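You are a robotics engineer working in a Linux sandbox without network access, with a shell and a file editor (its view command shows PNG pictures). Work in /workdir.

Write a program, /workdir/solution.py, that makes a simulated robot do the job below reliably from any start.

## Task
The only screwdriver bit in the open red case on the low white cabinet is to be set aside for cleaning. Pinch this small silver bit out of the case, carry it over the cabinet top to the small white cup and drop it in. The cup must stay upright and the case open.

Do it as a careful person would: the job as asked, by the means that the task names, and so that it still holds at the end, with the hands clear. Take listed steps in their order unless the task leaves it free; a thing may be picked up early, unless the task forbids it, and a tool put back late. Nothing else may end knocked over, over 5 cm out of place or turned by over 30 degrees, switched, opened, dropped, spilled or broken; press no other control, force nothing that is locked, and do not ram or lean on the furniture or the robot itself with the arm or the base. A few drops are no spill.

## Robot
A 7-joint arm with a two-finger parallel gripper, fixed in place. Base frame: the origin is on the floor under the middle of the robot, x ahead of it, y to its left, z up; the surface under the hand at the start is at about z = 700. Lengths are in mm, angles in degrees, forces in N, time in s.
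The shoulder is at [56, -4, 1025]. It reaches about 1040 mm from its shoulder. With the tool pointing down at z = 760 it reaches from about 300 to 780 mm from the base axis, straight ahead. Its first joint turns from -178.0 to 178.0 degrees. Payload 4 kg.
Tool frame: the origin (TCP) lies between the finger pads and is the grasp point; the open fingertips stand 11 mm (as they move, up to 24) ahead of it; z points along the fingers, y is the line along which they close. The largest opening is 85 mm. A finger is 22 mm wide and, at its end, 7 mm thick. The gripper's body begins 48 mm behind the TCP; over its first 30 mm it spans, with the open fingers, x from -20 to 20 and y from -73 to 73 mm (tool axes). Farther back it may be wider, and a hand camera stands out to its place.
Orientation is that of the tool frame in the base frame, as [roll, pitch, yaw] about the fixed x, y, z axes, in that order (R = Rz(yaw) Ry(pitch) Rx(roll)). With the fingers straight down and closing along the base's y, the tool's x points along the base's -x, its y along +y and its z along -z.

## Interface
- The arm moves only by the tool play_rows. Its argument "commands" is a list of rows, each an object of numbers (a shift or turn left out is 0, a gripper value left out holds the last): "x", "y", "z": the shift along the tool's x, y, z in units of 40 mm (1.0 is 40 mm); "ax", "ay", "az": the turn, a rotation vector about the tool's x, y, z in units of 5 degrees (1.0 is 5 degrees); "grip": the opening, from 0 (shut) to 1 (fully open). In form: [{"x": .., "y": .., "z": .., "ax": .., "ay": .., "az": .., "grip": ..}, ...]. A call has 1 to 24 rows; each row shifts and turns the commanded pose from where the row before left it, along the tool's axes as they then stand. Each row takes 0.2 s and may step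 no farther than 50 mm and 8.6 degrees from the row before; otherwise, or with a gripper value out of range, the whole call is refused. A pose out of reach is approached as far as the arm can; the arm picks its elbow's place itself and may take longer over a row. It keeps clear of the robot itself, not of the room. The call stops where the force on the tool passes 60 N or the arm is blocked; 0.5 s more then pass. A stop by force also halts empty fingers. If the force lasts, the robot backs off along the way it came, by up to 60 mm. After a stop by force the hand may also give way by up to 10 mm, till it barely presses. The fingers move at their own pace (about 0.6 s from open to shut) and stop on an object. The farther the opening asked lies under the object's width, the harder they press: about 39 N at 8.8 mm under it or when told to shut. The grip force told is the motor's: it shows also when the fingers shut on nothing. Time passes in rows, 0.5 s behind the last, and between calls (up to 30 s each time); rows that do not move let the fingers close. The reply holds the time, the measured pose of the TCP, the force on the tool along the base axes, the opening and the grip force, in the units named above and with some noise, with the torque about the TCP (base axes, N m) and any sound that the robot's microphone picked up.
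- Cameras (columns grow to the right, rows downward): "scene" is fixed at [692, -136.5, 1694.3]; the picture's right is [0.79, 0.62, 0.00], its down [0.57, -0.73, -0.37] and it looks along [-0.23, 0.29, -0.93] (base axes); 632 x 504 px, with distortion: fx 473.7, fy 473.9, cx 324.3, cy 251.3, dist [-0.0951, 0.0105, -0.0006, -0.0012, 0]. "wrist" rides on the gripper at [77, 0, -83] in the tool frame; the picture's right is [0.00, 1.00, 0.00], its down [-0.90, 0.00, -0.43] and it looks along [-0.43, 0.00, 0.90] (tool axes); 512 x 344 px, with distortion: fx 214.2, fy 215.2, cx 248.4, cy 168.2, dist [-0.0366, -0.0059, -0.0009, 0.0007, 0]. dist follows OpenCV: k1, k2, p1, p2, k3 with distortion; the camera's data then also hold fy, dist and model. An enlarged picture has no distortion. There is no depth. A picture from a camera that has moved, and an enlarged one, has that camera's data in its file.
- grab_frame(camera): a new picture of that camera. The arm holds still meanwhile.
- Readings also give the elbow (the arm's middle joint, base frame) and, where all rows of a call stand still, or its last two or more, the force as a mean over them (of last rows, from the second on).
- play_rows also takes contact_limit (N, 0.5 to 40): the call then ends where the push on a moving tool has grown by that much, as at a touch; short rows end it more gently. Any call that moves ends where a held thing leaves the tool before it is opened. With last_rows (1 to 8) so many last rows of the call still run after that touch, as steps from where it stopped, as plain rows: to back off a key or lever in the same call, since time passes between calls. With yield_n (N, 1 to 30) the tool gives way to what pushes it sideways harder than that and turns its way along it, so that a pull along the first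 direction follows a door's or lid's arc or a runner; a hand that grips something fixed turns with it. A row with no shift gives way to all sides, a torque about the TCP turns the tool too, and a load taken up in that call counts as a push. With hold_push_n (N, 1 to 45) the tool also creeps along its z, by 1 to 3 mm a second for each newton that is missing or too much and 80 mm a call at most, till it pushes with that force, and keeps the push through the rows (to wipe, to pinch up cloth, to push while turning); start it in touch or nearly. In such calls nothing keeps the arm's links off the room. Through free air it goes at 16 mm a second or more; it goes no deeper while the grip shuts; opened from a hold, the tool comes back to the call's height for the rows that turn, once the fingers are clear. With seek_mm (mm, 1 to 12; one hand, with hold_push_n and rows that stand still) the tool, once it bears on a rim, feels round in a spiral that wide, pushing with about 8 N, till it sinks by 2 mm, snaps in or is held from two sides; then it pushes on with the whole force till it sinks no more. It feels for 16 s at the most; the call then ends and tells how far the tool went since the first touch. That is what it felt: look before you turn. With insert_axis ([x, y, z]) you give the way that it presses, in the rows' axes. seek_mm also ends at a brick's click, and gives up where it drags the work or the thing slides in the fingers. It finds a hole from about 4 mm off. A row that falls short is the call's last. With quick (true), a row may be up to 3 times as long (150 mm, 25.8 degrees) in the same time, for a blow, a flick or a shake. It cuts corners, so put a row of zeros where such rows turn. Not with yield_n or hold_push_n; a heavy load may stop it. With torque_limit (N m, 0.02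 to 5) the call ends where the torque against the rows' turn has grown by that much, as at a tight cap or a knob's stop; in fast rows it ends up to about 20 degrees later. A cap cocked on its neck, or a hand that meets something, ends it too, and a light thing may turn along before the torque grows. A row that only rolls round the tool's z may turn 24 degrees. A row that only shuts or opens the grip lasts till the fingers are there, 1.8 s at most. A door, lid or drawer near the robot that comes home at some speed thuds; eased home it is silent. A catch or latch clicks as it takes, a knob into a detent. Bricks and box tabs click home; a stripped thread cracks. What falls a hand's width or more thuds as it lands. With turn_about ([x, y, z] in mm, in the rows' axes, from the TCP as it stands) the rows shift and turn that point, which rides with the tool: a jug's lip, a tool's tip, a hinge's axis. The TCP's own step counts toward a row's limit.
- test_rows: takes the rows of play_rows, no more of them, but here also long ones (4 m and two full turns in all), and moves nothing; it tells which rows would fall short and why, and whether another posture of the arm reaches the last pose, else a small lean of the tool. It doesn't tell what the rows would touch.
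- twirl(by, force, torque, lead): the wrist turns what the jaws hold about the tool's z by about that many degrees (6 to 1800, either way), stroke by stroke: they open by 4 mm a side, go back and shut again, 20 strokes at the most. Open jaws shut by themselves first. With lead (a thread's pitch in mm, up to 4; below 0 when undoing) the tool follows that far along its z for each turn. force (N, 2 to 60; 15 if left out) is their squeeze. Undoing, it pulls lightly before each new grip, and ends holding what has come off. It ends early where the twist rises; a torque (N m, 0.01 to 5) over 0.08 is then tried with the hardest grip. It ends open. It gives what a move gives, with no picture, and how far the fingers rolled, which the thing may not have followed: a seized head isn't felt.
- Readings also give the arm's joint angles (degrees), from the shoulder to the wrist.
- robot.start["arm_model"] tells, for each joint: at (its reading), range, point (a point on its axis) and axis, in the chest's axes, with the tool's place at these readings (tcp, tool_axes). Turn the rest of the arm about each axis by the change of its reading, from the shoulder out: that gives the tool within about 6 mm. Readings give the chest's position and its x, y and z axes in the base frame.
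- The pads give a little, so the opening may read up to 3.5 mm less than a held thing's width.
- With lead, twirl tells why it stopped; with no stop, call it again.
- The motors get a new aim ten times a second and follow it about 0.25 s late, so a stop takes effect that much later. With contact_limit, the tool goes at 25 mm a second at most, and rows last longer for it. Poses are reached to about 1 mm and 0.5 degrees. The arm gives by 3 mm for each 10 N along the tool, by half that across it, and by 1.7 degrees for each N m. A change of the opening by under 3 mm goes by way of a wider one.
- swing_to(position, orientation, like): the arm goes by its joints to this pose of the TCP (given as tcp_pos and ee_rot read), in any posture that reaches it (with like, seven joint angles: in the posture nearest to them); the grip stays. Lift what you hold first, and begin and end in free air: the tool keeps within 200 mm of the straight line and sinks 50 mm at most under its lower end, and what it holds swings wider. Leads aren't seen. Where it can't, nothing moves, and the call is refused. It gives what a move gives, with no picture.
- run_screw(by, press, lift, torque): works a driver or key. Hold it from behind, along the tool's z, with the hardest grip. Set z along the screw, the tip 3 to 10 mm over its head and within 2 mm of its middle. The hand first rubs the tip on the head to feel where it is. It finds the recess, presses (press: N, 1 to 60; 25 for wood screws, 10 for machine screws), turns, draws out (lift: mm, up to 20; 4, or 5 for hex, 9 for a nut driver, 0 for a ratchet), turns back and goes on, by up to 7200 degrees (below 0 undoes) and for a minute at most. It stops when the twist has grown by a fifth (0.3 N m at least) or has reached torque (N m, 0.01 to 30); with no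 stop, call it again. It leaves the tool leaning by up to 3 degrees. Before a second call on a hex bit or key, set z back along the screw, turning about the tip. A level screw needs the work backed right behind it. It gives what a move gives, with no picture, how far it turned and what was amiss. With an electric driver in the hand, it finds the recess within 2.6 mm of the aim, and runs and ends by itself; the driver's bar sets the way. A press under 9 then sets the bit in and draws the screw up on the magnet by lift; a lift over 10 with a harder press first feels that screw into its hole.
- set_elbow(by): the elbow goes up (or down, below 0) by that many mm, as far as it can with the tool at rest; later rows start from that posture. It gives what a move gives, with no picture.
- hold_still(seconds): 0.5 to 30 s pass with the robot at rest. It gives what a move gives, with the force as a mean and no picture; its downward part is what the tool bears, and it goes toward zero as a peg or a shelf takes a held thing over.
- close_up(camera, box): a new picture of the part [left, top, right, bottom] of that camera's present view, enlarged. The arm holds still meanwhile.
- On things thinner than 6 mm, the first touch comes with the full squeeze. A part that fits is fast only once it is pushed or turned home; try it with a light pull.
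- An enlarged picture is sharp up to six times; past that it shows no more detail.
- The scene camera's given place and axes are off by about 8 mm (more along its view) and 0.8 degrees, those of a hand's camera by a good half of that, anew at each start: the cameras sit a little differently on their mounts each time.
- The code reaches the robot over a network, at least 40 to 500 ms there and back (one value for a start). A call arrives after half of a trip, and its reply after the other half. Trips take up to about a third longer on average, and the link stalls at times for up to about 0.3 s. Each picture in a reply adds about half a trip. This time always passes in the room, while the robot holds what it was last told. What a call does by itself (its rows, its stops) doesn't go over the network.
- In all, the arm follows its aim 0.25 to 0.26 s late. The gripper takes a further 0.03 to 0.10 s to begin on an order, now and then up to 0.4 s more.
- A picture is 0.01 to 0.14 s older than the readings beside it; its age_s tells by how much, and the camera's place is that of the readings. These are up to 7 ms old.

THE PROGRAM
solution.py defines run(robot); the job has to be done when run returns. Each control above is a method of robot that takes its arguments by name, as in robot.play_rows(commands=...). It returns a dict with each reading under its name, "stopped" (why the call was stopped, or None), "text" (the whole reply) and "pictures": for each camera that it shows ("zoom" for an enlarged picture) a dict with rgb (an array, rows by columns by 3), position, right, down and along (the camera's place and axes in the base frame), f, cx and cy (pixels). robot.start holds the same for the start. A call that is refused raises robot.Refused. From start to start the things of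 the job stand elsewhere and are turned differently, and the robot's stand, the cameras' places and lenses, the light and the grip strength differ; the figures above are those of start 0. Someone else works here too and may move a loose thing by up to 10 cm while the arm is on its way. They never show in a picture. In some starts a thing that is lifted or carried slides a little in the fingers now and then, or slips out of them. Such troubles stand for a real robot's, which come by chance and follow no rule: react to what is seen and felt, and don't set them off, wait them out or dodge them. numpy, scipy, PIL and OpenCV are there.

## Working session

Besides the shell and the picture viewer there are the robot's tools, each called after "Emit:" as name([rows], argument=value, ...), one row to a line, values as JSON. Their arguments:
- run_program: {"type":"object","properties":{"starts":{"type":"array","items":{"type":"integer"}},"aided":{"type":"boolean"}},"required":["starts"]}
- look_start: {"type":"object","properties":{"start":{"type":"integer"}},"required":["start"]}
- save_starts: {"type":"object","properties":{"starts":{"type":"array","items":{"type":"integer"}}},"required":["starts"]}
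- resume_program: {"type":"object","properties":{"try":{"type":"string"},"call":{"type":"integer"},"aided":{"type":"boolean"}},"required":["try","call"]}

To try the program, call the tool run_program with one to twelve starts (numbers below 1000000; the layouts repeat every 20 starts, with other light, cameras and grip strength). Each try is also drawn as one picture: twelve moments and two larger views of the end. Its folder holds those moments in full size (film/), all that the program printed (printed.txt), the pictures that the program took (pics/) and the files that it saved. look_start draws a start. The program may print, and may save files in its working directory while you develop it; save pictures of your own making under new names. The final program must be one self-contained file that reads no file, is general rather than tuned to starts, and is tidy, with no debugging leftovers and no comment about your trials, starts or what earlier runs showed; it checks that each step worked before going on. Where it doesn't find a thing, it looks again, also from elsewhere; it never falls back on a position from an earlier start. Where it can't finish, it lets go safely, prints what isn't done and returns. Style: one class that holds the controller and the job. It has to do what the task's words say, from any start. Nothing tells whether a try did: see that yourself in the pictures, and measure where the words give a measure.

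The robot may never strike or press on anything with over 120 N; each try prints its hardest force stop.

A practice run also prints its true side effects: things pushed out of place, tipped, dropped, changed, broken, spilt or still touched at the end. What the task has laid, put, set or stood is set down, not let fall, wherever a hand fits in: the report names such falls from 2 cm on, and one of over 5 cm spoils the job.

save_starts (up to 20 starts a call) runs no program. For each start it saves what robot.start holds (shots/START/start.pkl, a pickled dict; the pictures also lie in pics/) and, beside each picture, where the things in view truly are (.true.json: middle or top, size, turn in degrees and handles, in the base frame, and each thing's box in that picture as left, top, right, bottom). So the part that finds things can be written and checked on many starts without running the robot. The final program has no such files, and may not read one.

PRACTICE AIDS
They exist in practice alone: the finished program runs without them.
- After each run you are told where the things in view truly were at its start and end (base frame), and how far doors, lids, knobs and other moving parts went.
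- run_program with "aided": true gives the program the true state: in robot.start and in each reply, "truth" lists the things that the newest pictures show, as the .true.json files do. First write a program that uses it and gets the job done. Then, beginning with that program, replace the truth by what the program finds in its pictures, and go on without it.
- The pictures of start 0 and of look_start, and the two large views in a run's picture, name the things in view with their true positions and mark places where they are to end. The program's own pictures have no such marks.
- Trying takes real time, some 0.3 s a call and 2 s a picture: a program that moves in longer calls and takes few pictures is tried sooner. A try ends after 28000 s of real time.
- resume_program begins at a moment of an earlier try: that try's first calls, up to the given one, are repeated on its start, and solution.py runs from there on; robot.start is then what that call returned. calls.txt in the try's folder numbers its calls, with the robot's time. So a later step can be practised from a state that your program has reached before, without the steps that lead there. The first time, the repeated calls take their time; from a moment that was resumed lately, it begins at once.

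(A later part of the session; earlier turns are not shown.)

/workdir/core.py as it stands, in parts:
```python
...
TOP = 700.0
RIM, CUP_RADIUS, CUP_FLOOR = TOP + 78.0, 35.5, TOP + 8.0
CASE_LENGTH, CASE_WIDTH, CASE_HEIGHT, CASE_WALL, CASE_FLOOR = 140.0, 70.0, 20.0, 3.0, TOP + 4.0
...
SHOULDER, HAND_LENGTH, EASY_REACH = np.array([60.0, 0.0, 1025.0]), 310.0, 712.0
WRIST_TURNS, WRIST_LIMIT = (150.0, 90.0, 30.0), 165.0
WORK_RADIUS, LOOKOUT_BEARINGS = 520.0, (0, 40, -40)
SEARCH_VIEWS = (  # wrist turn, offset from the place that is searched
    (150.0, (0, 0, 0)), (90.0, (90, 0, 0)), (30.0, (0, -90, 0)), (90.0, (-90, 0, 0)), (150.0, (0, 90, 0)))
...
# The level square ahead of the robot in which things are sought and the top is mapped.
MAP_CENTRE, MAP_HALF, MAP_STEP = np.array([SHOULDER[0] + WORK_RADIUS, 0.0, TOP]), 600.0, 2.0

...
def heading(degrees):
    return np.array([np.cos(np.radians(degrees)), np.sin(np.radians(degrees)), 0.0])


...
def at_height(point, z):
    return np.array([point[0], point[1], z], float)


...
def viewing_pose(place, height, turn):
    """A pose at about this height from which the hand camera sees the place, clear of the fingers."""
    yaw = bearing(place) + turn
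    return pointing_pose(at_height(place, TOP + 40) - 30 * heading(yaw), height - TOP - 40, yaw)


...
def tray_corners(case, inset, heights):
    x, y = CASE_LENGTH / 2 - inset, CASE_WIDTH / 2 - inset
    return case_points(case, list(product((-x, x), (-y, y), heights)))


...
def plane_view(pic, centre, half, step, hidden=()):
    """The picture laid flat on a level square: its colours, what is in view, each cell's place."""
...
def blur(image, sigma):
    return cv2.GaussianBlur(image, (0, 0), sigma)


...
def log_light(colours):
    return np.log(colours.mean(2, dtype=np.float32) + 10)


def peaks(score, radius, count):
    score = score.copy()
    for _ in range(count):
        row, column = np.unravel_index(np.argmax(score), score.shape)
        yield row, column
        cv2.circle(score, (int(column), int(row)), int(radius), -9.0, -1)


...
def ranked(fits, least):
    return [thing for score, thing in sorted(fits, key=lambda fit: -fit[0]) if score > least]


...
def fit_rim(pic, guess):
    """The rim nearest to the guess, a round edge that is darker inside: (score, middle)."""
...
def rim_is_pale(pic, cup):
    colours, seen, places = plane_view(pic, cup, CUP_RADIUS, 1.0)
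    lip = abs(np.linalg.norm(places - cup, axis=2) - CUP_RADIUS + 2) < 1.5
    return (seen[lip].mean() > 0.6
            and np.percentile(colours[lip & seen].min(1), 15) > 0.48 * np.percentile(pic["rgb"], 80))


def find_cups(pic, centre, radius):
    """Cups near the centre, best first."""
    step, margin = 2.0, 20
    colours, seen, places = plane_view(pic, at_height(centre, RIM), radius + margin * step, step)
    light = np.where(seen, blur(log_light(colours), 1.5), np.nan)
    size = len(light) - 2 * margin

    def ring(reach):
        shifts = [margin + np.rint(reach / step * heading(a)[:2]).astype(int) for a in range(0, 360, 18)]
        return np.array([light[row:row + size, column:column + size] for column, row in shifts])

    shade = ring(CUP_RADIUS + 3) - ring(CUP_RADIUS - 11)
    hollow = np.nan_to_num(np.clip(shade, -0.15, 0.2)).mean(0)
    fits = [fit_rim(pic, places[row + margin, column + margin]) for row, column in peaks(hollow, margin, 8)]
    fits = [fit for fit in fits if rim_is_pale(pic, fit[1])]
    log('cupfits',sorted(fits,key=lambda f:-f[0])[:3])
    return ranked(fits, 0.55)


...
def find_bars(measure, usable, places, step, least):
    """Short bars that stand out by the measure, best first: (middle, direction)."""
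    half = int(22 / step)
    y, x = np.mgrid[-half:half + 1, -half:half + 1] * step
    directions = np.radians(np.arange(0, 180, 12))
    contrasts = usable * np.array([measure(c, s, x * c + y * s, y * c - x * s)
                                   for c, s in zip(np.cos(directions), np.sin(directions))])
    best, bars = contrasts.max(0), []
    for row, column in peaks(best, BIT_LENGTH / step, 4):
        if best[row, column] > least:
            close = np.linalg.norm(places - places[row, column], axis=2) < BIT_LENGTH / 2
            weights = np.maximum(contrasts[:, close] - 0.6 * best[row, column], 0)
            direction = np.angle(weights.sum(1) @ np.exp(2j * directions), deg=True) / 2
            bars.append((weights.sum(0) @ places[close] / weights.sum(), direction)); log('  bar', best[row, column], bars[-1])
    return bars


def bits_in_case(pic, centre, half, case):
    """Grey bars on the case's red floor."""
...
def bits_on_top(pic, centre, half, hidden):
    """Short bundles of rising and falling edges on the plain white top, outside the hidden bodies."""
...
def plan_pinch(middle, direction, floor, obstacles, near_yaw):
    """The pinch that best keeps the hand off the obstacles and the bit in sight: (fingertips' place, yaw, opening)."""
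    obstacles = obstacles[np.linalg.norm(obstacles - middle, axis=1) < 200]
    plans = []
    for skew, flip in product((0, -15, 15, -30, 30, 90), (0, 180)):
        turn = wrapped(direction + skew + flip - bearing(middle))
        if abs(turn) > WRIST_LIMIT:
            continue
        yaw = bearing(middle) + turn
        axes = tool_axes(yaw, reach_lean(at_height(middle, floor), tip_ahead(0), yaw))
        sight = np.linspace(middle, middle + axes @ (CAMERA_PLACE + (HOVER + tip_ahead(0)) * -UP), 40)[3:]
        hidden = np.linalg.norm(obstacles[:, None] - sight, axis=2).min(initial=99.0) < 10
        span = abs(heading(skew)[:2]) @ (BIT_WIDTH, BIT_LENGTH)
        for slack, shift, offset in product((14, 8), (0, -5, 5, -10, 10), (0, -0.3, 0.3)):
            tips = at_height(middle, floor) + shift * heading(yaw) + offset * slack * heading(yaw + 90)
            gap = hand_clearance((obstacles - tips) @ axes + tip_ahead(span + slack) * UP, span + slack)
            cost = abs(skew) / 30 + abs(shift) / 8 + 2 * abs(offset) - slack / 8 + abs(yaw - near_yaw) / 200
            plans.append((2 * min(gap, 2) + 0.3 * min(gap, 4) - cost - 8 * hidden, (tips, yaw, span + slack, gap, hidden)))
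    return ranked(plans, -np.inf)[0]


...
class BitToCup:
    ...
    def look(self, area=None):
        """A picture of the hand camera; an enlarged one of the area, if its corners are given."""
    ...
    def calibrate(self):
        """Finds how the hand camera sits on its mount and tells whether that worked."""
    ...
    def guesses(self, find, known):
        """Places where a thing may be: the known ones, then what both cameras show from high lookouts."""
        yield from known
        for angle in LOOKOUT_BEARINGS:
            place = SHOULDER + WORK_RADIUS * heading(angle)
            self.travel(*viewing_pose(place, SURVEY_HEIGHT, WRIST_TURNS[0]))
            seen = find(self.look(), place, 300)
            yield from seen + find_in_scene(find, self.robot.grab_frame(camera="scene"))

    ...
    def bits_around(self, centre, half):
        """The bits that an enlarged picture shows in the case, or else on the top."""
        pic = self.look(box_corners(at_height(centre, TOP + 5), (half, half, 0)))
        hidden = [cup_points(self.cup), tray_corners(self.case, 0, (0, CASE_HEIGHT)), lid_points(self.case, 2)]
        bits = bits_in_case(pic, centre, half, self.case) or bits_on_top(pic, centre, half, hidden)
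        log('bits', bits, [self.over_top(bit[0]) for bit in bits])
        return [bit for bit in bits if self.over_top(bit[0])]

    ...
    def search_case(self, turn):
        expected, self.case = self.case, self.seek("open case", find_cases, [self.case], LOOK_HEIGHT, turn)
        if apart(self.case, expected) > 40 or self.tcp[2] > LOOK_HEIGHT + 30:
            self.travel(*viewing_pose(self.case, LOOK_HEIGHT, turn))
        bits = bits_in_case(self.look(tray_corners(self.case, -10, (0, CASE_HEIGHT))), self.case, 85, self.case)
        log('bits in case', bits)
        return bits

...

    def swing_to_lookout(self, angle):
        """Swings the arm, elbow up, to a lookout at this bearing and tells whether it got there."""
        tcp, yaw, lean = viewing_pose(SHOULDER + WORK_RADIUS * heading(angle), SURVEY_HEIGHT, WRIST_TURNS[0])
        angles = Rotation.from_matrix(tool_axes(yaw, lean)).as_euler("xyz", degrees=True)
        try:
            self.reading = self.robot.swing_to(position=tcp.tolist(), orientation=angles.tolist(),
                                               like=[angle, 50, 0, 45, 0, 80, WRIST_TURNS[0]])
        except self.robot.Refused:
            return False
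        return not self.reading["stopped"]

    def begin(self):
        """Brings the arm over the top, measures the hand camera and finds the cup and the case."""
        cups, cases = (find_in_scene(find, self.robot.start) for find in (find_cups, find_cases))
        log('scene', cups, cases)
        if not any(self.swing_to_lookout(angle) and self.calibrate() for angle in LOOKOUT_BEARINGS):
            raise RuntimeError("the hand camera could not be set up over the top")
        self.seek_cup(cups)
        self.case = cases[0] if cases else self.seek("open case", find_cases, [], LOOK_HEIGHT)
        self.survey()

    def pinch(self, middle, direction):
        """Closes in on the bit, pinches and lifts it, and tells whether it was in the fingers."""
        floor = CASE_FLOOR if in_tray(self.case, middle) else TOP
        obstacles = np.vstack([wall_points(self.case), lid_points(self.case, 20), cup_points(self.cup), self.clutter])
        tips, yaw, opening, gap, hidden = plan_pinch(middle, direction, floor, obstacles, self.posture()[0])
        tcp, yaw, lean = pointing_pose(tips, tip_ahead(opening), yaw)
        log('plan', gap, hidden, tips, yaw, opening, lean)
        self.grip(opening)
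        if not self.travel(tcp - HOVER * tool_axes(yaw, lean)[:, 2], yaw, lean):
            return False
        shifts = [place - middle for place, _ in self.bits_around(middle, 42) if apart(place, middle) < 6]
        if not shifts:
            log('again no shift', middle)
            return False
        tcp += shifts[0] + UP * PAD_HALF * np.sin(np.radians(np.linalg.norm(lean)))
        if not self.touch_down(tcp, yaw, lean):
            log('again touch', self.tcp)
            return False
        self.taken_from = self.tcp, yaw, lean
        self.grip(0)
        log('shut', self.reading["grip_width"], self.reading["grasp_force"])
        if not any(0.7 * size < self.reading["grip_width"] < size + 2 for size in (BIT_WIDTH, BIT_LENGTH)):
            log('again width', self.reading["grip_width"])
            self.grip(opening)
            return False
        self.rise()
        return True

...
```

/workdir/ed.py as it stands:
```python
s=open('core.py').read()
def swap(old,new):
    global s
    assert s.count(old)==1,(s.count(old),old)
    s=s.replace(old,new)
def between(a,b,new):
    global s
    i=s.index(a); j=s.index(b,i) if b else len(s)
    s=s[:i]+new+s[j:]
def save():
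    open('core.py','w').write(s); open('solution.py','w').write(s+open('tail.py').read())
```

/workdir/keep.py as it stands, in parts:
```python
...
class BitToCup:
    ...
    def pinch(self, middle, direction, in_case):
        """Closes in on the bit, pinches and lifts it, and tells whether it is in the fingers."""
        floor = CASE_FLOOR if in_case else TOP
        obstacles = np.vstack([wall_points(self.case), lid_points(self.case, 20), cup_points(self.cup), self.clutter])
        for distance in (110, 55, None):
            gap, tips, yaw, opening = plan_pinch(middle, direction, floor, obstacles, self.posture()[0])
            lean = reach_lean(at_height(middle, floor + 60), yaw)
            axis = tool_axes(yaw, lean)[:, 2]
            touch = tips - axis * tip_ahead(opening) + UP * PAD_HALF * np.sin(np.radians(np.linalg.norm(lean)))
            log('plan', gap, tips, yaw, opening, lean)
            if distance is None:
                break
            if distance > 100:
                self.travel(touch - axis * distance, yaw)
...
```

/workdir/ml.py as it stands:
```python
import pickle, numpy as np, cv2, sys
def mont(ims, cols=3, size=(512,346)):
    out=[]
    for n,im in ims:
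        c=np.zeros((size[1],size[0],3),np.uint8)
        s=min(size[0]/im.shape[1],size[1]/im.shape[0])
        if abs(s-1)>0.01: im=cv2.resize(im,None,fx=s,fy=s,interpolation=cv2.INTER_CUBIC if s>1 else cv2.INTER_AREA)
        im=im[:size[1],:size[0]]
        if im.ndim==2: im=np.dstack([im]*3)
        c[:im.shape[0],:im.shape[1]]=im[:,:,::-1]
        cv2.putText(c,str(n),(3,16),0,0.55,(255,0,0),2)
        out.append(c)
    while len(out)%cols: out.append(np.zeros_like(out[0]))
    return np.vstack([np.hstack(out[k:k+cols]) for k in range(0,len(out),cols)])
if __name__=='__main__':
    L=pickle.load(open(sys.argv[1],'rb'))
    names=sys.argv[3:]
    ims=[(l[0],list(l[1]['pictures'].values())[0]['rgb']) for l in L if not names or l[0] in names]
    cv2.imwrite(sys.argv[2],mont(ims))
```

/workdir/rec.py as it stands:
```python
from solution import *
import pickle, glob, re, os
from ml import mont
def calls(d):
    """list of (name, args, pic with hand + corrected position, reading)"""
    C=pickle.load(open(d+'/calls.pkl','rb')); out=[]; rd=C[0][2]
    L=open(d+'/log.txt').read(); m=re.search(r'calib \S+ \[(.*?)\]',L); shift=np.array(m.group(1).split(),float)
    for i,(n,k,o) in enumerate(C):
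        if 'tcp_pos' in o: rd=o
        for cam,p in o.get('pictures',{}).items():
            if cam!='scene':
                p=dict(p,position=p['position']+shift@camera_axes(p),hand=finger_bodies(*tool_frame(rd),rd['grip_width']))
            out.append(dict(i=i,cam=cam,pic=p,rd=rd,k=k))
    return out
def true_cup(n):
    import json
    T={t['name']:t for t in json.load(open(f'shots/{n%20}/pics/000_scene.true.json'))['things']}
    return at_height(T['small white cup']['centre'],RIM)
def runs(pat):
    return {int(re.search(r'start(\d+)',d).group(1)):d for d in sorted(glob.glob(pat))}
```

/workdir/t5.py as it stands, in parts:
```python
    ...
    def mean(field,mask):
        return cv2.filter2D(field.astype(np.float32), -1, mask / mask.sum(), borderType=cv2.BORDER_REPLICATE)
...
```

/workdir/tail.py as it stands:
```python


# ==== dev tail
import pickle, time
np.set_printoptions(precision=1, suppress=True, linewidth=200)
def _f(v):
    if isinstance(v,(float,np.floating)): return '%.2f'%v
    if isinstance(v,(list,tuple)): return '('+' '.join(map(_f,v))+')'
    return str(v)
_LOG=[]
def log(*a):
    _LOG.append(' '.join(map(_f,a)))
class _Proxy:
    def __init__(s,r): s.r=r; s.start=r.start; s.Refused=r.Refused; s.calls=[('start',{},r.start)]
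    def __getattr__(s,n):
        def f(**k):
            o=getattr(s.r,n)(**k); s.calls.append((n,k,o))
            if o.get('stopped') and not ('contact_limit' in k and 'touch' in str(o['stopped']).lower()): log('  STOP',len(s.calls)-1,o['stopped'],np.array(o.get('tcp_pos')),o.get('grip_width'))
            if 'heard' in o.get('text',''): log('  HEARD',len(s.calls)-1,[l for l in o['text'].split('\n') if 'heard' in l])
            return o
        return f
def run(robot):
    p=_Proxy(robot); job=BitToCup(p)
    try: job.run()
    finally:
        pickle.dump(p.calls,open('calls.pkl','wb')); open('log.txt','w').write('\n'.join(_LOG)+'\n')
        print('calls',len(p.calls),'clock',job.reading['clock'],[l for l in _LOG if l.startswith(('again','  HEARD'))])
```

View /workdir/v/a.png

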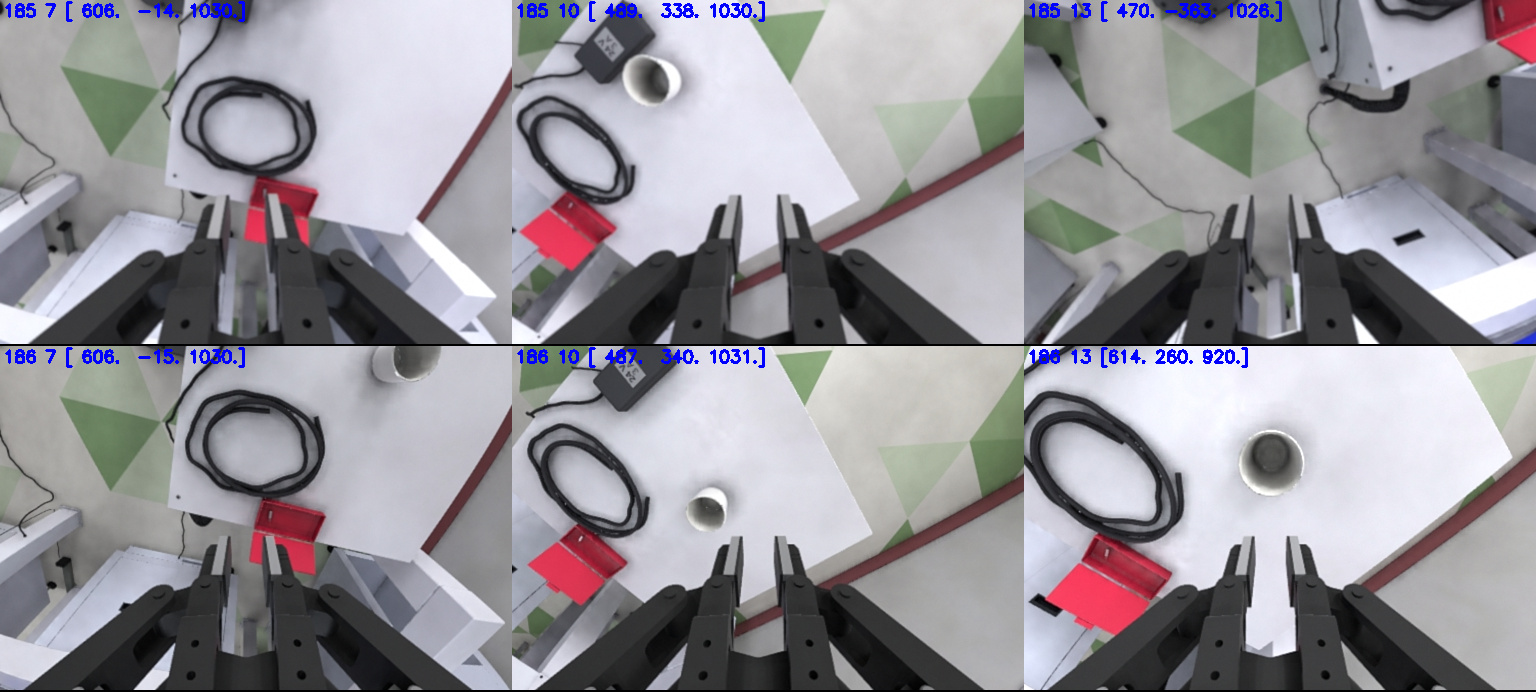

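```bash
cd /workdir && cat > t17.py <<'E'
from rec import *
c=[c for c in calls('runs/013_start185') if c['cam']=='wrist' and c['i']==10][0]
pic=c['pic']; cup=true_cup(185)
s,m=fit_rim(pic,cup); print(s,m,cup,rim_is_pale(pic,m))
colours, seen, places = plane_view(pic, m, CUP_RADIUS, 1.0)
lip = abs(np.linalg.norm(places - m, axis=2) - CUP_RADIUS + 2) < 1.5
print(np.percentile(colours[lip&seen].min(1),[5,15,30,50]),np.percentile(pic['rgb'],80))
centre=SHOULDER+WORK_RADIUS*heading(40); radius=300
step, margin = 2.0, 20
colours, seen, places = plane_view(pic, at_height(centre, RIM), radius + margin * step, step)
light = np.where(seen, blur(log_light(colours), 1.5), np.nan)
size = len(light) - 2 * margin
def ring(reach):
    shifts = [margin + np.rint(reach / step * heading(a)[:2]).astype(int) for a in range(0, 360, 18)]
    return np.array([light[row:row + size, column:column + size] for column, row in shifts])
shade = ring(CUP_RADIUS + 3) - ring(CUP_RADIUS - 11)
hollow = np.nan_to_num(np.clip(shade, -0.15, 0.2)).mean(0)
for r,cc in peaks(hollow,margin,20): print(hollow[r,cc].round(3),places[r+margin,cc+margin])
E
python3 t17.py
```

```text
0.7141833305358887 [455.5 189.  778. ] [460. 164. 778.] False
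[ 89.   95.6 112.6 173.4] 218.0
0.199 [464.3 170.2 778. ]
0.182 [450.3  90.2 778. ]
0.182 [400.3 146.2 778. ]
0.163 [376.3 356.2 778. ]
0.152 [598.3 624.2 778. ]
0.151 [540.3  54.2 778. ]
0.15 [626.3 118.2 778. ]
0.14 [678.3  42.2 778. ]
0.127 [562.3  88.2 778. ]
0.127 [632.3 602.2 778. ]
0.113 [672.3  86.2 778. ]
0.103 [758.3  48.2 778. ]
0.089 [666.3 572.2 778. ]
0.077 [586.3 122.2 778. ]
0.076 [424.3 180.2 778. ]
0.063 [384.3  40.2 778. ]
0.056 [492.3  34.2 778. ]
0.053 [350.3 324.2 778. ]
0.053 [460.3 238.2 778. ]
0.05 [414.3 108.2 778. ]
```

```bash
cd /workdir && cat > e5.py <<'E'
from ed import *
swap('''WORK_RADIUS, LOOKOUT_BEARINGS = 520.0, (0, 40, -40)
''','''LOOKOUTS = ((0, 520), (40, 520), (-40, 520), (20, 400), (20, 660), (-20, 400), (-20, 660))  # bearing, distance
''')
swap('np.array([SHOULDER[0] + WORK_RADIUS, 0.0, TOP])','np.array([580.0, 0.0, TOP])')
swap('''        for angle in LOOKOUT_BEARINGS:
            place = SHOULDER + WORK_RADIUS * heading(angle)
''','''        for angle, distance in LOOKOUTS:
            place = SHOULDER + distance * heading(angle)
''')
swap('def swing_to_lookout(self, angle):','def swing_to_lookout(self, angle, distance):')
swap('''to a lookout at this bearing and tells''','''to a lookout and tells''')
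swap('viewing_pose(SHOULDER + WORK_RADIUS * heading(angle), SURVEY','viewing_pose(SHOULDER + distance * heading(angle), SURVEY')
swap('self.swing_to_lookout(angle) and self.calibrate() for angle in LOOKOUT_BEARINGS','self.swing_to_lookout(*lookout) and self.calibrate() for lookout in LOOKOUTS[:3]')
swap('''self.case) or bits_on_top(pic, centre, half, hidden)''','''self.case) + bits_on_top(pic, centre, half, hidden)''')
swap('shows in the case, or else on the top.','shows in the case and on the top.')
save()
E
python3 e5.py && cat > strip.py <<'E'
import re
s=open('core.py').read()
s=s.replace("; log('  bar', best[row, column], bars[-1])","")
s=''.join(l for l in s.splitlines(True) if not l.lstrip().startswith('log('))
def swap(a,b):
    global s
    assert s.count(a)==1,a
    s=s.replace(a,b)
swap('span + slack, gap, hidden)','span + slack)')
swap('opening, gap, hidden = plan','opening = plan')
swap('''        bits = bits_in_case(self.look(tray_corners(self.case, -10, (0, CASE_HEIGHT))), self.case, 85, self.case)
        return bits
''','''        return bits_in_case(self.look(tray_corners(self.case, -10, (0, CASE_HEIGHT))), self.case, 85, self.case)
''')
swap('''    fits = [fit for fit in fits if rim_is_pale(pic, fit[1])]
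    return ranked(fits, 0.55)
''','''    return ranked([fit for fit in fits if rim_is_pale(pic, fit[1])], 0.55)
''')
assert 'log(' not in s.replace('np.log(','')
open('final.py','w').write(s)
E
python3 strip.py && python3 -c "import final" && awk 'length>120' final.py; sed -n '1,50p;445,820p' final.py; sed -i 's/^MODE=.*/MODE=lambda robot:[0,0,2,0,2,0][int(abs(robot.start["tcp_pos"][0]*10)+abs(robot.start["tcp_pos"][1]*10))%6]/' h_fault.py; cat core.py tail.py h_fault.py > solution.py
```

```text
"""Pinch the screwdriver bit out of the open red case and drop it into the white cup.

Lengths are in mm and angles in degrees, in the base frame unless said otherwise.
A case is (x, y, heading of its hinge side) and a cup is the middle of its rim.
The tool's turn is a yaw and a lean, a level rotation vector that tilts the downward tool.
"""
from itertools import product

import cv2
import numpy as np
from scipy.ndimage import binary_fill_holes, map_coordinates, percentile_filter
from scipy.spatial.transform import Rotation

UP = np.array([0.0, 0.0, 1.0])

# The things of the job.
TOP = 700.0
RIM, CUP_RADIUS, CUP_FLOOR = TOP + 78.0, 35.5, TOP + 8.0
CASE_LENGTH, CASE_WIDTH, CASE_HEIGHT, CASE_WALL, CASE_FLOOR = 140.0, 70.0, 20.0, 3.0, TOP + 4.0
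LID_WIDTH, LID_OPEN = 71.0, 120.0
BIT_LENGTH, BIT_WIDTH = 25.0, 6.3

# The hand, in the tool frame. Each pad shows the hand camera a light grey strip.
FULL_OPENING, PINCH_OPENING, RELEASE_SLACK = 85.0, 20.0, 8.0
PAD_HALF = 11.0
STRIP_INNER, STRIP_OUTER, STRIP_START, STRIP_END = 1.6, 6.6, 2.3, 36.3
HAND_PROFILE = np.array([  # distance behind the fingertips, half width, thickness behind a pad
    [0, 11, 7], [8, 11, 7], [10, 11, 12], [34, 14, 14], [44, 18, 27], [72, 22, 63], [110, 48, 63]])
CAMERA_PLACE, CAMERA_RADIUS = np.array([77.0, 0.0, -88.0]), 30.0

# How the arm works. A wrist turn is the tool's yaw, counted from the arm's bearing.
SHOULDER, HAND_LENGTH, EASY_REACH = np.array([60.0, 0.0, 1025.0]), 310.0, 712.0
WRIST_TURNS, WRIST_LIMIT = (150.0, 90.0, 30.0), 165.0
LOOKOUTS = ((0, 520), (40, 520), (-40, 520), (20, 400), (20, 660), (-20, 400), (-20, 660))  # bearing, distance
SEARCH_VIEWS = (  # wrist turn, offset from the place that is searched
    (150.0, (0, 0, 0)), (90.0, (90, 0, 0)), (30.0, (0, -90, 0)), (90.0, (-90, 0, 0)), (150.0, (0, 90, 0)))
CARRY_HEIGHT, LOOK_HEIGHT, SURVEY_HEIGHT = RIM + 65.0, TOP + 190.0, TOP + 330.0
HOVER, NEARBY = 52.0, 130.0
TOUCH_FORCE = 2.0
ATTEMPTS = 5

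# The level square ahead of the robot in which things are sought and the top is mapped.
MAP_CENTRE, MAP_HALF, MAP_STEP = np.array([580.0, 0.0, TOP]), 600.0, 2.0


# ---------------------------------------------------------------- geometry

def heading(degrees):
    return np.array([np.cos(np.radians(degrees)), np.sin(np.radians(degrees)), 0.0])

    return find_bars(edges_that_end, usable, places, step, 0.15)


def bit_in_cup(pic, cup):
    """Whether something casts a shadow on the cup's even floor; glints alone do not count."""
    step, middle = 0.5, at_height(cup, CUP_FLOOR + 2)
    colours, seen, places = plane_view(pic, middle, 26, step)
    light = blur(log_light(colours), 0.5 / step)
    shadow = percentile_filter(light, 40, size=int(13 / step)) - light > 0.06
    return (shadow & seen & (np.linalg.norm(places - middle, axis=2) < 16)).sum() * step ** 2 > 15


# ---------------------------------------------------------------- planning

def plan_pinch(middle, direction, floor, obstacles, near_yaw):
    """The pinch that best keeps the hand off the obstacles and the bit in sight: (fingertips' place, yaw, opening)."""
    obstacles = obstacles[np.linalg.norm(obstacles - middle, axis=1) < 200]
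    plans = []
    for skew, flip in product((0, -15, 15, -30, 30, 90), (0, 180)):
        turn = wrapped(direction + skew + flip - bearing(middle))
        if abs(turn) > WRIST_LIMIT:
            continue
        yaw = bearing(middle) + turn
        axes = tool_axes(yaw, reach_lean(at_height(middle, floor), tip_ahead(0), yaw))
        sight = np.linspace(middle, middle + axes @ (CAMERA_PLACE + (HOVER + tip_ahead(0)) * -UP), 40)[3:]
        hidden = np.linalg.norm(obstacles[:, None] - sight, axis=2).min(initial=99.0) < 10
        span = abs(heading(skew)[:2]) @ (BIT_WIDTH, BIT_LENGTH)
        for slack, shift, offset in product((14, 8), (0, -5, 5, -10, 10), (0, -0.3, 0.3)):
            tips = at_height(middle, floor) + shift * heading(yaw) + offset * slack * heading(yaw + 90)
            gap = hand_clearance((obstacles - tips) @ axes + tip_ahead(span + slack) * UP, span + slack)
            cost = abs(skew) / 30 + abs(shift) / 8 + 2 * abs(offset) - slack / 8 + abs(yaw - near_yaw) / 200
            plans.append((2 * min(gap, 2) + 0.3 * min(gap, 4) - cost - 8 * hidden, (tips, yaw, span + slack)))
    return ranked(plans, -np.inf)[0]


def plan_waypoint(bare, places, start, goal):
    """A place to pass, so that the way leads over the bare top and not over clutter or an edge."""
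    room = cv2.distanceTransform(bare.astype(np.uint8), cv2.DIST_L2, 5) * MAP_STEP
    toll = np.clip(1 - room / 70, 0.1, 1)

    def cost(a, b):
        cells = (np.linspace(a[:2], b[:2], 50) - places[0, 0, :2]) / MAP_STEP
        return apart(a, b) * map_coordinates(toll, cells.T[::-1], order=0, cval=1).mean()

    choices = [place for place in places[::10, ::10][room[::10, ::10] > 40] if 300 < apart(place, SHOULDER) < 820]
    return min([start, *choices], key=lambda place: cost(start, place) + cost(place, goal))


def depth_in_cup(opening):
    """How far the TCP can go below the rim while the opened fingers stay clear of it."""
    lip = np.array([(CUP_RADIUS - 3) * heading(a) for a in range(0, 360, 5)])
    return max(depth for depth in range(-30, 10, 2) if hand_clearance(lip - depth * UP, opening) > 4.5)


# ---------------------------------------------------------------- the controller and the job

class BitToCup:
    """Drives the arm and does the job."""

    def __init__(self, robot):
        self.robot, self.reading = robot, robot.start
        self.camera_shift = np.zeros(3)
        self.case = self.cup = self.taken_from = self.left_at = None
        self.map = level_grid(MAP_CENTRE, MAP_HALF, MAP_STEP)
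        self.bare = np.zeros(self.map.shape[:2], bool)
        self.clutter = np.zeros((0, 3))

    # The arm.

    @property
    def tcp(self):
        return tool_frame(self.reading)[0]

    @property
    def holding(self):
        return self.reading["grasp_force"] > 10 and self.reading["grip_width"] > 2

    def posture(self):
        """The tool's present yaw and lean."""
        tcp, axes = tool_frame(self.reading)
        pivot = np.cross(axes[:, 2], UP)
        lean = np.degrees(np.arccos(np.clip(-axes[2, 2], -1, 1))) * pivot / max(np.linalg.norm(pivot), 1e-9)
        x, y, _ = Rotation.from_rotvec(-lean, degrees=True).apply(axes[:, 0])
        return bearing(tcp) + wrapped(np.degrees(np.arctan2(y, x)) - bearing(tcp)), lean

    def move(self, tcp, yaw, lean, step=30.0, **limits):
        """Goes straight to a pose and tells whether nothing stopped the arm."""
        start, goal = np.hstack([self.tcp, *self.posture()]), np.hstack([tcp, yaw, lean])
        count = 1 + int(max(np.linalg.norm((goal - start)[:3]) / step, np.linalg.norm((goal - start)[3:]) / 7))
        path = [(pose[:3], tool_axes(pose[3], pose[4:])) for pose in np.linspace(start, goal, count + 1)]
        rows = []
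        for (place, axes), (next_place, next_axes) in zip(path, path[1:]):
            shift = (next_place - place) @ axes / 40
            turn = Rotation.from_matrix(axes.T @ next_axes).as_rotvec(degrees=True) / 5
            rows.append(dict(zip(("x", "y", "z", "ax", "ay", "az"), map(float, (*shift, *turn)))))
        for first in range(0, count, 24):
            self.reading = self.robot.play_rows(commands=rows[first:first + 24], **limits)
            if self.reading["stopped"]:
                return False
        return True

    def feel(self, tcp, yaw, lean, step=5.0):
        """Goes gently to a pose and tells whether it got there without a touch."""
        return self.move(tcp, yaw, lean, step, contact_limit=TOUCH_FORCE)

    def rise(self, height=CARRY_HEIGHT):
        """Draws the fingers back along their own line and tells whether they got that high."""
        tcp, axes = tool_frame(self.reading)
        if tcp[2] < height - 10:
            self.move(tcp + axes[:, 2] * (height - tcp[2]) / axes[2, 2], *self.posture(), step=20.0)
        return self.tcp[2] > height - 10

    def travel(self, tcp, yaw, lean):
        """Goes above all that stands on the top, then gently down to a low pose; tells whether it got there."""
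        axis = tool_axes(yaw, lean)[:, 2]
        descent = max((tcp[2] - CARRY_HEIGHT) / axis[2], 0)
        arrived = self.rise() and self.move(tcp - descent * axis, yaw, lean)
        return arrived and (descent < 10 or self.feel(tcp, yaw, lean))

    def touch_down(self, tcp, yaw, lean):
        """Lowers the fingertips onto the surface and tells whether they met it at this pose."""
        axis = tool_axes(yaw, lean)[:, 2]
        touched = not (self.feel(tcp - 28 * axis, yaw, lean) and self.feel(tcp - 3 * axis, yaw, lean, 4.0)
                       and self.feel(tcp + 6 * axis, yaw, lean, 1.0))
        return touched and self.tcp[2] < tcp[2] + 3.5

    def grip(self, opening):
        self.reading = self.robot.play_rows(commands=[{"grip": float(opening / FULL_OPENING)}])

    # The cameras.

    def look(self, area=None):
        """A picture of the hand camera; an enlarged one of the area, if its corners are given."""
        tcp, axes = tool_frame(self.reading)
        if area is None:
            pic = self.robot.grab_frame(camera="wrist")["pictures"]["wrist"]
        else:
            first_tcp, first_axes = tool_frame(self.robot.start)
            first = self.robot.start["pictures"]["wrist"]
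            pixels = project(first, first_tcp + (area - tcp) @ axes @ first_axes.T)
            size = np.array(first["rgb"].shape[1::-1])
            box = np.hstack([np.clip(pixels.min(0), 0, size - 40), np.clip(pixels.max(0), 40, size)])
            pic = self.robot.close_up(camera="wrist", box=box.astype(int).tolist())["pictures"]["zoom"]
        return dict(pic, position=pic["position"] + self.camera_shift @ camera_axes(pic),
                    hand=finger_bodies(tcp, axes, self.reading["grip_width"]))

    def calibrate(self):
        """Finds how the hand camera sits on its mount and tells whether that worked."""
        shots = []
        for opening in (FULL_OPENING, PINCH_OPENING):
            self.grip(opening)
            tcp, axes = tool_frame(self.reading)
            pads = box_corners((PAD_HALF, 0, tip_ahead(opening) - 18), (10, opening / 2 + 20, 28))
            shots.append((self.look(tcp + pads @ axes.T), tcp, axes, self.reading["grip_width"]))
        score, shift = fit_camera_shift(shots)
        if score > 0.6:
            self.camera_shift += shift
        return score > 0.6

    # Finding things.

    def confirm(self, find, place, height, turn):
        """Looks down at a place, then from higher up and another side; gives the thing near it, or None."""
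        for lift, swivel in ((0, 0), (80, -50)):
            self.travel(*viewing_pose(place, height + lift, turn + swivel))
            found = find(self.look(), place, NEARBY)
            if found:
                return found[0]
        return None

    def guesses(self, find, known):
        """Places where a thing may be: the known ones, then what both cameras show from high lookouts."""
        yield from known
        for angle, distance in LOOKOUTS:
            place = SHOULDER + distance * heading(angle)
            self.travel(*viewing_pose(place, SURVEY_HEIGHT, WRIST_TURNS[0]))
            seen = find(self.look(), place, 300)
            yield from seen + find_in_scene(find, self.robot.grab_frame(camera="scene"))

    def seek(self, name, find, known, height, turn=WRIST_TURNS[0]):
        tried = []
        for guess in self.guesses(find, known):
            if 300 < apart(guess, SHOULDER) < 920 and all(apart(guess, other) > 50 for other in tried):
                tried.append(guess)
                found = self.confirm(find, guess, height, turn)
                if found is not None:
                    return found
        raise RuntimeError(f"the {name} was not found")

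    def seek_cup(self, known):
        self.cup = self.seek("upright cup", find_cups, known, LOOK_HEIGHT + 30)

    def survey(self):
        """Maps the bare top between the case and the cup."""
        middle = at_height((self.case + self.cup) / 2, TOP)
        self.travel(*viewing_pose(middle, SURVEY_HEIGHT, WRIST_TURNS[0]))
        self.bare |= bare_top(self.look(), np.linalg.norm(self.map - middle, axis=2) < 200)

    def over_top(self, place):
        known = np.vstack([self.map[self.bare], cup_points(self.cup), tray_corners(self.case, 0, [0])])
        outline = cv2.convexHull(known[:, :2].astype(np.float32))
        return cv2.pointPolygonTest(outline, tuple(place[:2]), False) > 0

    def bits_around(self, centre, half):
        """The bits that an enlarged picture shows in the case and on the top."""
        pic = self.look(box_corners(at_height(centre, TOP + 5), (half, half, 0)))
        hidden = [cup_points(self.cup), tray_corners(self.case, 0, (0, CASE_HEIGHT)), lid_points(self.case, 2)]
        bits = bits_in_case(pic, centre, half, self.case) + bits_on_top(pic, centre, half, hidden)
        return [bit for bit in bits if self.over_top(bit[0])]

    def search_top(self, place, turn):
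        self.travel(*viewing_pose(place, LOOK_HEIGHT, turn))
        pic = self.look()
        self.bare |= bare_top(pic, self.bare)
        colours, seen, places = plane_view(pic, at_height(place, TOP + 8), NEARBY + 30, MAP_STEP)
        self.clutter = places[clutter(colours, seen, MAP_STEP)] + 5 * UP
        return self.bits_around(place, NEARBY)

    def search_case(self, turn):
        expected, self.case = self.case, self.seek("open case", find_cases, [self.case], LOOK_HEIGHT, turn)
        if apart(self.case, expected) > 40 or self.tcp[2] > LOOK_HEIGHT + 30:
            self.travel(*viewing_pose(self.case, LOOK_HEIGHT, turn))
        return bits_in_case(self.look(tray_corners(self.case, -10, (0, CASE_HEIGHT))), self.case, 85, self.case)

    def sightings(self):
        """What looks like the bit, from one view after another: where it left the fingers, in the case, beside it."""
        for turn, offset in SEARCH_VIEWS:
            if self.left_at is not None:
                yield from self.search_top(self.left_at + offset, turn)
            yield from self.search_case(turn)[:1] or self.search_top(self.case + offset, turn)

    def rim_near(self, least, within):
        """Follows the rim from close by and tells whether the cup still stands under the hand."""
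        score, cup = fit_rim(self.look(), self.cup)
        if score < least or apart(cup, self.cup) > within:
            return False
        self.cup = cup
        return True

    def bit_is_in_cup(self):
        """Looks straight down into the cup, from several sides if need be."""
        for turn in WRIST_TURNS:
            yaw = bearing(self.cup) + turn
            self.travel(*pointing_pose(at_height(self.cup, CARRY_HEIGHT + 10) - 55 * heading(yaw), 0, yaw))
            if not self.rim_near(0.6, 20):
                self.seek_cup([self.cup])
            elif bit_in_cup(self.look(box_corners(self.cup - 55 * UP, (40, 40, 15))), self.cup):
                return True
        return False

    # The steps of the job.

    def swing_to_lookout(self, angle, distance):
        """Swings the arm, elbow up, to a lookout and tells whether it got there."""
        tcp, yaw, lean = viewing_pose(SHOULDER + distance * heading(angle), SURVEY_HEIGHT, WRIST_TURNS[0])
        angles = Rotation.from_matrix(tool_axes(yaw, lean)).as_euler("xyz", degrees=True)
        try:
            self.reading = self.robot.swing_to(position=tcp.tolist(), orientation=angles.tolist(),
                                               like=[angle, 50, 0, 45, 0, 80, WRIST_TURNS[0]])
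        except self.robot.Refused:
            return False
        return not self.reading["stopped"]

    def begin(self):
        """Brings the arm over the top, measures the hand camera and finds the cup and the case."""
        cups, cases = (find_in_scene(find, self.robot.start) for find in (find_cups, find_cases))
        if not any(self.swing_to_lookout(*lookout) and self.calibrate() for lookout in LOOKOUTS[:3]):
            raise RuntimeError("the hand camera could not be set up over the top")
        self.seek_cup(cups)
        self.case = cases[0] if cases else self.seek("open case", find_cases, [], LOOK_HEIGHT)
        self.survey()

    def pinch(self, middle, direction):
        """Closes in on the bit, pinches and lifts it, and tells whether it was in the fingers."""
        floor = CASE_FLOOR if in_tray(self.case, middle) else TOP
        obstacles = np.vstack([wall_points(self.case), lid_points(self.case, 20), cup_points(self.cup), self.clutter])
        tips, yaw, opening = plan_pinch(middle, direction, floor, obstacles, self.posture()[0])
        tcp, yaw, lean = pointing_pose(tips, tip_ahead(opening), yaw)
        self.grip(opening)
        if not self.travel(tcp - HOVER * tool_axes(yaw, lean)[:, 2], yaw, lean):
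            return False
        shifts = [place - middle for place, _ in self.bits_around(middle, 42) if apart(place, middle) < 6]
        if not shifts:
            return False
        tcp += shifts[0] + UP * PAD_HALF * np.sin(np.radians(np.linalg.norm(lean)))
        if not self.touch_down(tcp, yaw, lean):
            return False
        self.taken_from = self.tcp, yaw, lean
        self.grip(0)
        if not any(0.7 * size < self.reading["grip_width"] < size + 2 for size in (BIT_WIDTH, BIT_LENGTH)):
            self.grip(opening)
            return False
        self.rise()
        return True

    def carry_into_cup(self):
        """Carries the bit over the top and tells whether it hangs in the cup's mouth."""
        depth = depth_in_cup(self.reading["grip_width"] + RELEASE_SLACK)
        waypoint = at_height(plan_waypoint(self.bare, self.map, self.tcp, self.cup), CARRY_HEIGHT)
        if self.holding:
            self.travel(*pointing_pose(waypoint, 0, bearing(waypoint) + WRIST_TURNS[0]))
        for _ in range(4):
            _, yaw, lean = pointing_pose(self.cup, -depth, bearing(self.cup) + WRIST_TURNS[0])
            axis = tool_axes(yaw, lean)[:, 2]
            if (self.holding and self.travel(self.cup - 70 * axis, yaw, lean) and self.rim_near(0.55, 20)
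                    and self.feel(self.cup - 40 * axis, yaw, lean) and self.rim_near(0.55, 8)
                    and self.feel(self.cup + depth * axis, yaw, lean) and self.rim_near(0.35, 8)):
                return self.holding
            if not self.holding:
                return False
            cup = self.confirm(find_cups, self.cup, LOOK_HEIGHT + 30, WRIST_TURNS[0])
            if cup is None:
                return False
            self.cup = cup
        return False

    def release(self):
        self.grip(self.reading["grip_width"] + RELEASE_SLACK)

    def put_back(self):
        """Sets the bit down where it was taken from."""
        tcp, yaw, lean = self.taken_from
        if self.travel(tcp - HOVER * tool_axes(yaw, lean)[:, 2], yaw, lean):
            self.touch_down(tcp, yaw, lean)
        self.release()

    def do_job(self):
        self.begin()
        for _ in range(ATTEMPTS):
            if not any(self.pinch(*bit) for bit in self.sightings()):
                raise RuntimeError("no bit was found that the fingers could reach")
            if self.carry_into_cup():
                self.release()
            elif self.holding:
                self.put_back()
            self.left_at = self.tcp
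            if apart(self.left_at, self.cup) < 2 * CUP_RADIUS and self.bit_is_in_cup():
                return
            self.seek_cup([self.cup])
        raise RuntimeError(f"{ATTEMPTS} attempts failed")

    def run(self):
        try:
            self.do_job()
            print("Done: the bit lies in the cup.")
        except (RuntimeError, self.robot.Refused) as trouble:
            print(f"Not done: the bit is not known to be in the cup ({trouble}).")
        if self.holding:
            self.put_back()
        self.rise(LOOK_HEIGHT + 30)
        self.grip(FULL_OPENING)


def run(robot):
    BitToCup(robot).run()
```

Emit:
run_program(starts=[185,200,213,219,215,216,204,217,201,212], aided=true)

```text
start 185: the program ran to its end; ended at 100 s after 46 calls; force stops 0; side effects: none; picture: runs/014_start185/film.png
truly, at the start (base frame, mm): driver bit middle [774.0, -72.0, 707.0], turned -124.0 degrees; small white cup middle [460.0, 164.0, 739.0], turned 48.0 degrees; power brick middle [417.0, 81.0, 715.0], turned -135.0 degrees; coiled cable middle [642.0, -29.0, 708.0]
truly, at the end (base frame, mm): driver bit middle [464.0, 163.0, 711.0], turned -110.0 degrees; small white cup middle [460.0, 164.0, 739.0], turned 48.0 degrees; power brick middle [417.0, 81.0, 715.0], turned -135.0 degrees; coiled cable middle [642.0, -29.0, 708.0]; bit case middle [804.0, -42.0, 710.0], turned -135.0 degrees; thin lead middle [479.0, -91.0, 582.0]; drive cable middle [542.0, -152.0, 608.0]; bit case lid middle [844.0, -82.0, 752.0], turned to 120.0 degrees (shut 0.0, open 120.0)
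truly, parts that move: bit case lid turns from 0 (shut) to 120 (open) degrees: 120 at the start, 120 to 120 on the way, 120 at the end
MODE 0
Done: the bit lies in the cup.
calls 47 clock 99.8 ['shut 6.10 36.10']

start 200: the program ran to its end; ended at 91 s after 46 calls; force stops 0; side effects: none; picture: runs/014_start200/film.png
truly, at the start (base frame, mm): driver bit middle [809.0, -37.0, 707.0], turned -124.0 degrees; small white cup middle [410.0, 266.0, 739.0], turned 106.0 degrees; coiled cable middle [677.0, 6.0, 708.0]; power brick middle [453.0, 117.0, 715.0], turned -135.0 degrees
truly, at the end (base frame, mm): driver bit middle [409.0, 268.0, 711.0], turned -117.0 degrees; small white cup middle [410.0, 266.0, 739.0], turned 106.0 degrees; power brick middle [453.0, 117.0, 715.0], turned -135.0 degrees; coiled cable middle [677.0, 6.0, 708.0]
truly, parts that move: bit case lid turns from 0 (shut) to 120 (open) degrees: 120 at the start, 120 to 120 on the way, 120 at the end
MODE 0
Done: the bit lies in the cup.
calls 47 clock 91.0 ['shut 6.00 26.60']

start 213: the program ran to its end; ended at 85 s after 46 calls; force stops 0; side effects: none; picture: runs/014_start213/film.png
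truly, at the start (base frame, mm): driver bit middle [739.0, -37.0, 707.0], turned -124.0 degrees; small white cup middle [416.0, 200.0, 739.0], turned -127.0 degrees
truly, at the end (base frame, mm): driver bit middle [418.0, 200.0, 711.0], turned -91.0 degrees; small white cup middle [416.0, 200.0, 739.0], turned -127.0 degrees; power brick middle [382.0, 117.0, 715.0], turned -135.0 degrees; coiled cable middle [606.0, 6.0, 708.0]; bit case middle [768.0, -7.0, 710.0], turned -135.0 degrees; thin lead middle [443.0, -56.0, 582.0]; drive cable middle [507.0, -117.0, 608.0]
truly, parts that move: bit case lid turns from 0 (shut) to 120 (open) degrees: 120 at the start, 120 to 120 on the way, 120 at the end
MODE 0
Done: the bit lies in the cup.
calls 47 clock 84.6 ['shut 5.80 37.10']

start 219: the program ran to its end; ended at 71 s after 39 calls; force stops 0; side effects: none; picture: runs/014_start219/film.png
truly, at the start (base frame, mm): driver bit middle [739.0, -37.0, 707.0], turned -124.0 degrees; small white cup middle [406.0, 228.0, 739.0], turned -27.0 degrees; power brick middle [382.0, 117.0, 715.0], turned -135.0 degrees; coiled cable middle [606.0, 6.0, 708.0]
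truly, at the end (base frame, mm): driver bit middle [407.0, 227.0, 711.0], turned -86.0 degrees; small white cup middle [406.0, 228.0, 739.0], turned -27.0 degrees; power brick middle [382.0, 117.0, 715.0], turned -135.0 degrees; coiled cable middle [606.0, 6.0, 708.0]; thin lead middle [443.0, -56.0, 582.0]; bit case middle [768.0, -7.0, 710.0], turned -135.0 degrees
truly, parts that move: bit case lid turns from 0 (shut) to 120 (open) degrees: 120 at the start, 120 to 120 on the way, 120 at the end
MODE 2
Done: the bit lies in the cup.
calls 40 clock 70.9 ['shut 6.00 32.60']

start 215: the program ran to its end; ended at 63 s after 39 calls; force stops 0; side effects: none; picture: runs/014_start215/film.png
truly, at the start (base frame, mm): driver bit middle [739.0, -37.0, 707.0], turned -124.0 degrees; small white cup middle [612.0, 497.0, 739.0], turned 163.0 degrees; power brick middle [382.0, 117.0, 715.0], turned -135.0 degrees; coiled cable middle [606.0, 6.0, 708.0]
truly, at the end (base frame, mm): driver bit middle [621.0, 499.0, 711.0], turned -74.0 degrees; small white cup middle [612.0, 497.0, 739.0], turned 163.0 degrees
truly, parts that move: bit case lid turns from 0 (shut) to 120 (open) degrees: 120 at the start, 120 to 120 on the way, 120 at the end
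MODE 2
Done: the bit lies in the cup.
calls 40 clock 63.1 ['shut 6.10 37.80']

start 216: the program ran to its end; ended at 76 s after 39 calls; force stops 0; side effects: none; picture: runs/014_start216/film.png
truly, at the start (base frame, mm): driver bit middle [739.0, -37.0, 707.0], turned -124.0 degrees; small white cup middle [698.0, 433.0, 739.0], turned 92.0 degrees; power brick middle [382.0, 117.0, 715.0], turned -135.0 degrees; coiled cable middle [606.0, 6.0, 708.0]
truly, at the end (base frame, mm): driver bit middle [700.0, 434.0, 720.0], turned -88.0 degrees; small white cup middle [698.0, 433.0, 739.0], turned 92.0 degrees
truly, parts that move: bit case lid turns from 0 (shut) to 120 (open) degrees: 120 at the start, 120 to 120 on the way, 120 at the end
MODE 2
Done: the bit lies in the cup.
calls 40 clock 75.8 ['shut 5.90 26.80']

start 204: the program ran to its end; ended at 84 s after 46 calls; force stops 0; side effects: none; picture: runs/014_start204/film.png
truly, at the start (base frame, mm): driver bit middle [739.0, -37.0, 707.0], turned -124.0 degrees; small white cup middle [517.0, 472.0, 739.0], turned 109.0 degrees
truly, at the end (base frame, mm): driver bit middle [519.0, 473.0, 711.0], turned -74.0 degrees; small white cup middle [517.0, 472.0, 739.0], turned 109.0 degrees
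truly, parts that move: bit case lid turns from 0 (shut) to 120 (open) degrees: 120 at the start, 120 to 120 on the way, 120 at the end
MODE 0
Done: the bit lies in the cup.
calls 47 clock 83.9 ['shut 5.80 42.20']

start 217: the program ran to its end; ended at 88 s after 55 calls; force stops 0; side effects: none; picture: runs/014_start217/film.png
truly, at the start (base frame, mm): driver bit middle [774.0, -72.0, 707.0], turned -124.0 degrees; small white cup middle [597.0, 424.0, 739.0], turned -143.0 degrees
truly, at the end (base frame, mm): driver bit middle [600.0, 426.0, 711.0], turned -81.0 degrees; small white cup middle [597.0, 424.0, 739.0], turned -143.0 degrees
truly, parts that move: bit case lid turns from 0 (shut) to 120 (open) degrees: 120 at the start, 120 to 120 on the way, 120 at the end
MODE 0
Done: the bit lies in the cup.
calls 56 clock 88.0 ['shut 6.00 31.90']

start 201: the program ran to its end; ended at 84 s after 43 calls; force stops 0; side effects: none; picture: runs/014_start201/film.png
truly, at the start (base frame, mm): driver bit middle [809.0, -37.0, 707.0], turned -124.0 degrees; small white cup middle [642.0, 204.0, 739.0], turned 109.0 degrees; power brick middle [453.0, 117.0, 715.0], turned -135.0 degrees; coiled cable middle [677.0, 6.0, 708.0]
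truly, at the end (base frame, mm): driver bit middle [641.0, 205.0, 711.0], turned -113.0 degrees; small white cup middle [642.0, 204.0, 739.0], turned 109.0 degrees; coiled cable middle [677.0, 6.0, 708.0]; bit case middle [839.0, -6.0, 710.0], turned -135.0 degrees; power brick middle [453.0, 117.0, 715.0], turned -135.0 degrees; bit case lid middle [879.0, -46.0, 752.0], turned to 120.0 degrees (shut 0.0, open 120.0)
truly, parts that move: bit case lid turns from 0 (shut) to 120 (open) degrees: 120 at the start, 120 to 120 on the way, 120 at the end
MODE 0
Done: the bit lies in the cup.
calls 44 clock 83.5 ['shut 5.90 37.30']

start 212: the program ran to its end; ended at 69 s after 46 calls; force stops 0; side effects: none; picture: runs/014_start212/film.png
truly, at the start (base frame, mm): driver bit middle [774.0, -1.0, 707.0], turned -124.0 degrees; small white cup middle [511.0, 326.0, 739.0], turned -1.0 degrees; power brick middle [418.0, 152.0, 715.0], turned -135.0 degrees
truly, at the end (base frame, mm): driver bit middle [512.0, 326.0, 711.0], turned -85.0 degrees; small white cup middle [511.0, 326.0, 739.0], turned -1.0 degrees; power brick middle [418.0, 152.0, 715.0], turned -135.0 degrees; coiled cable middle [642.0, 41.0, 708.0]; bit case middle [804.0, 29.0, 710.0], turned -135.0 degrees
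truly, parts that move: bit case lid turns from 0 (shut) to 120 (open) degrees: 120 at the start, 120 to 120 on the way, 120 at the end
MODE 0
Done: the bit lies in the cup.
calls 47 clock 69.4 ['shut 6.00 27.90']
```

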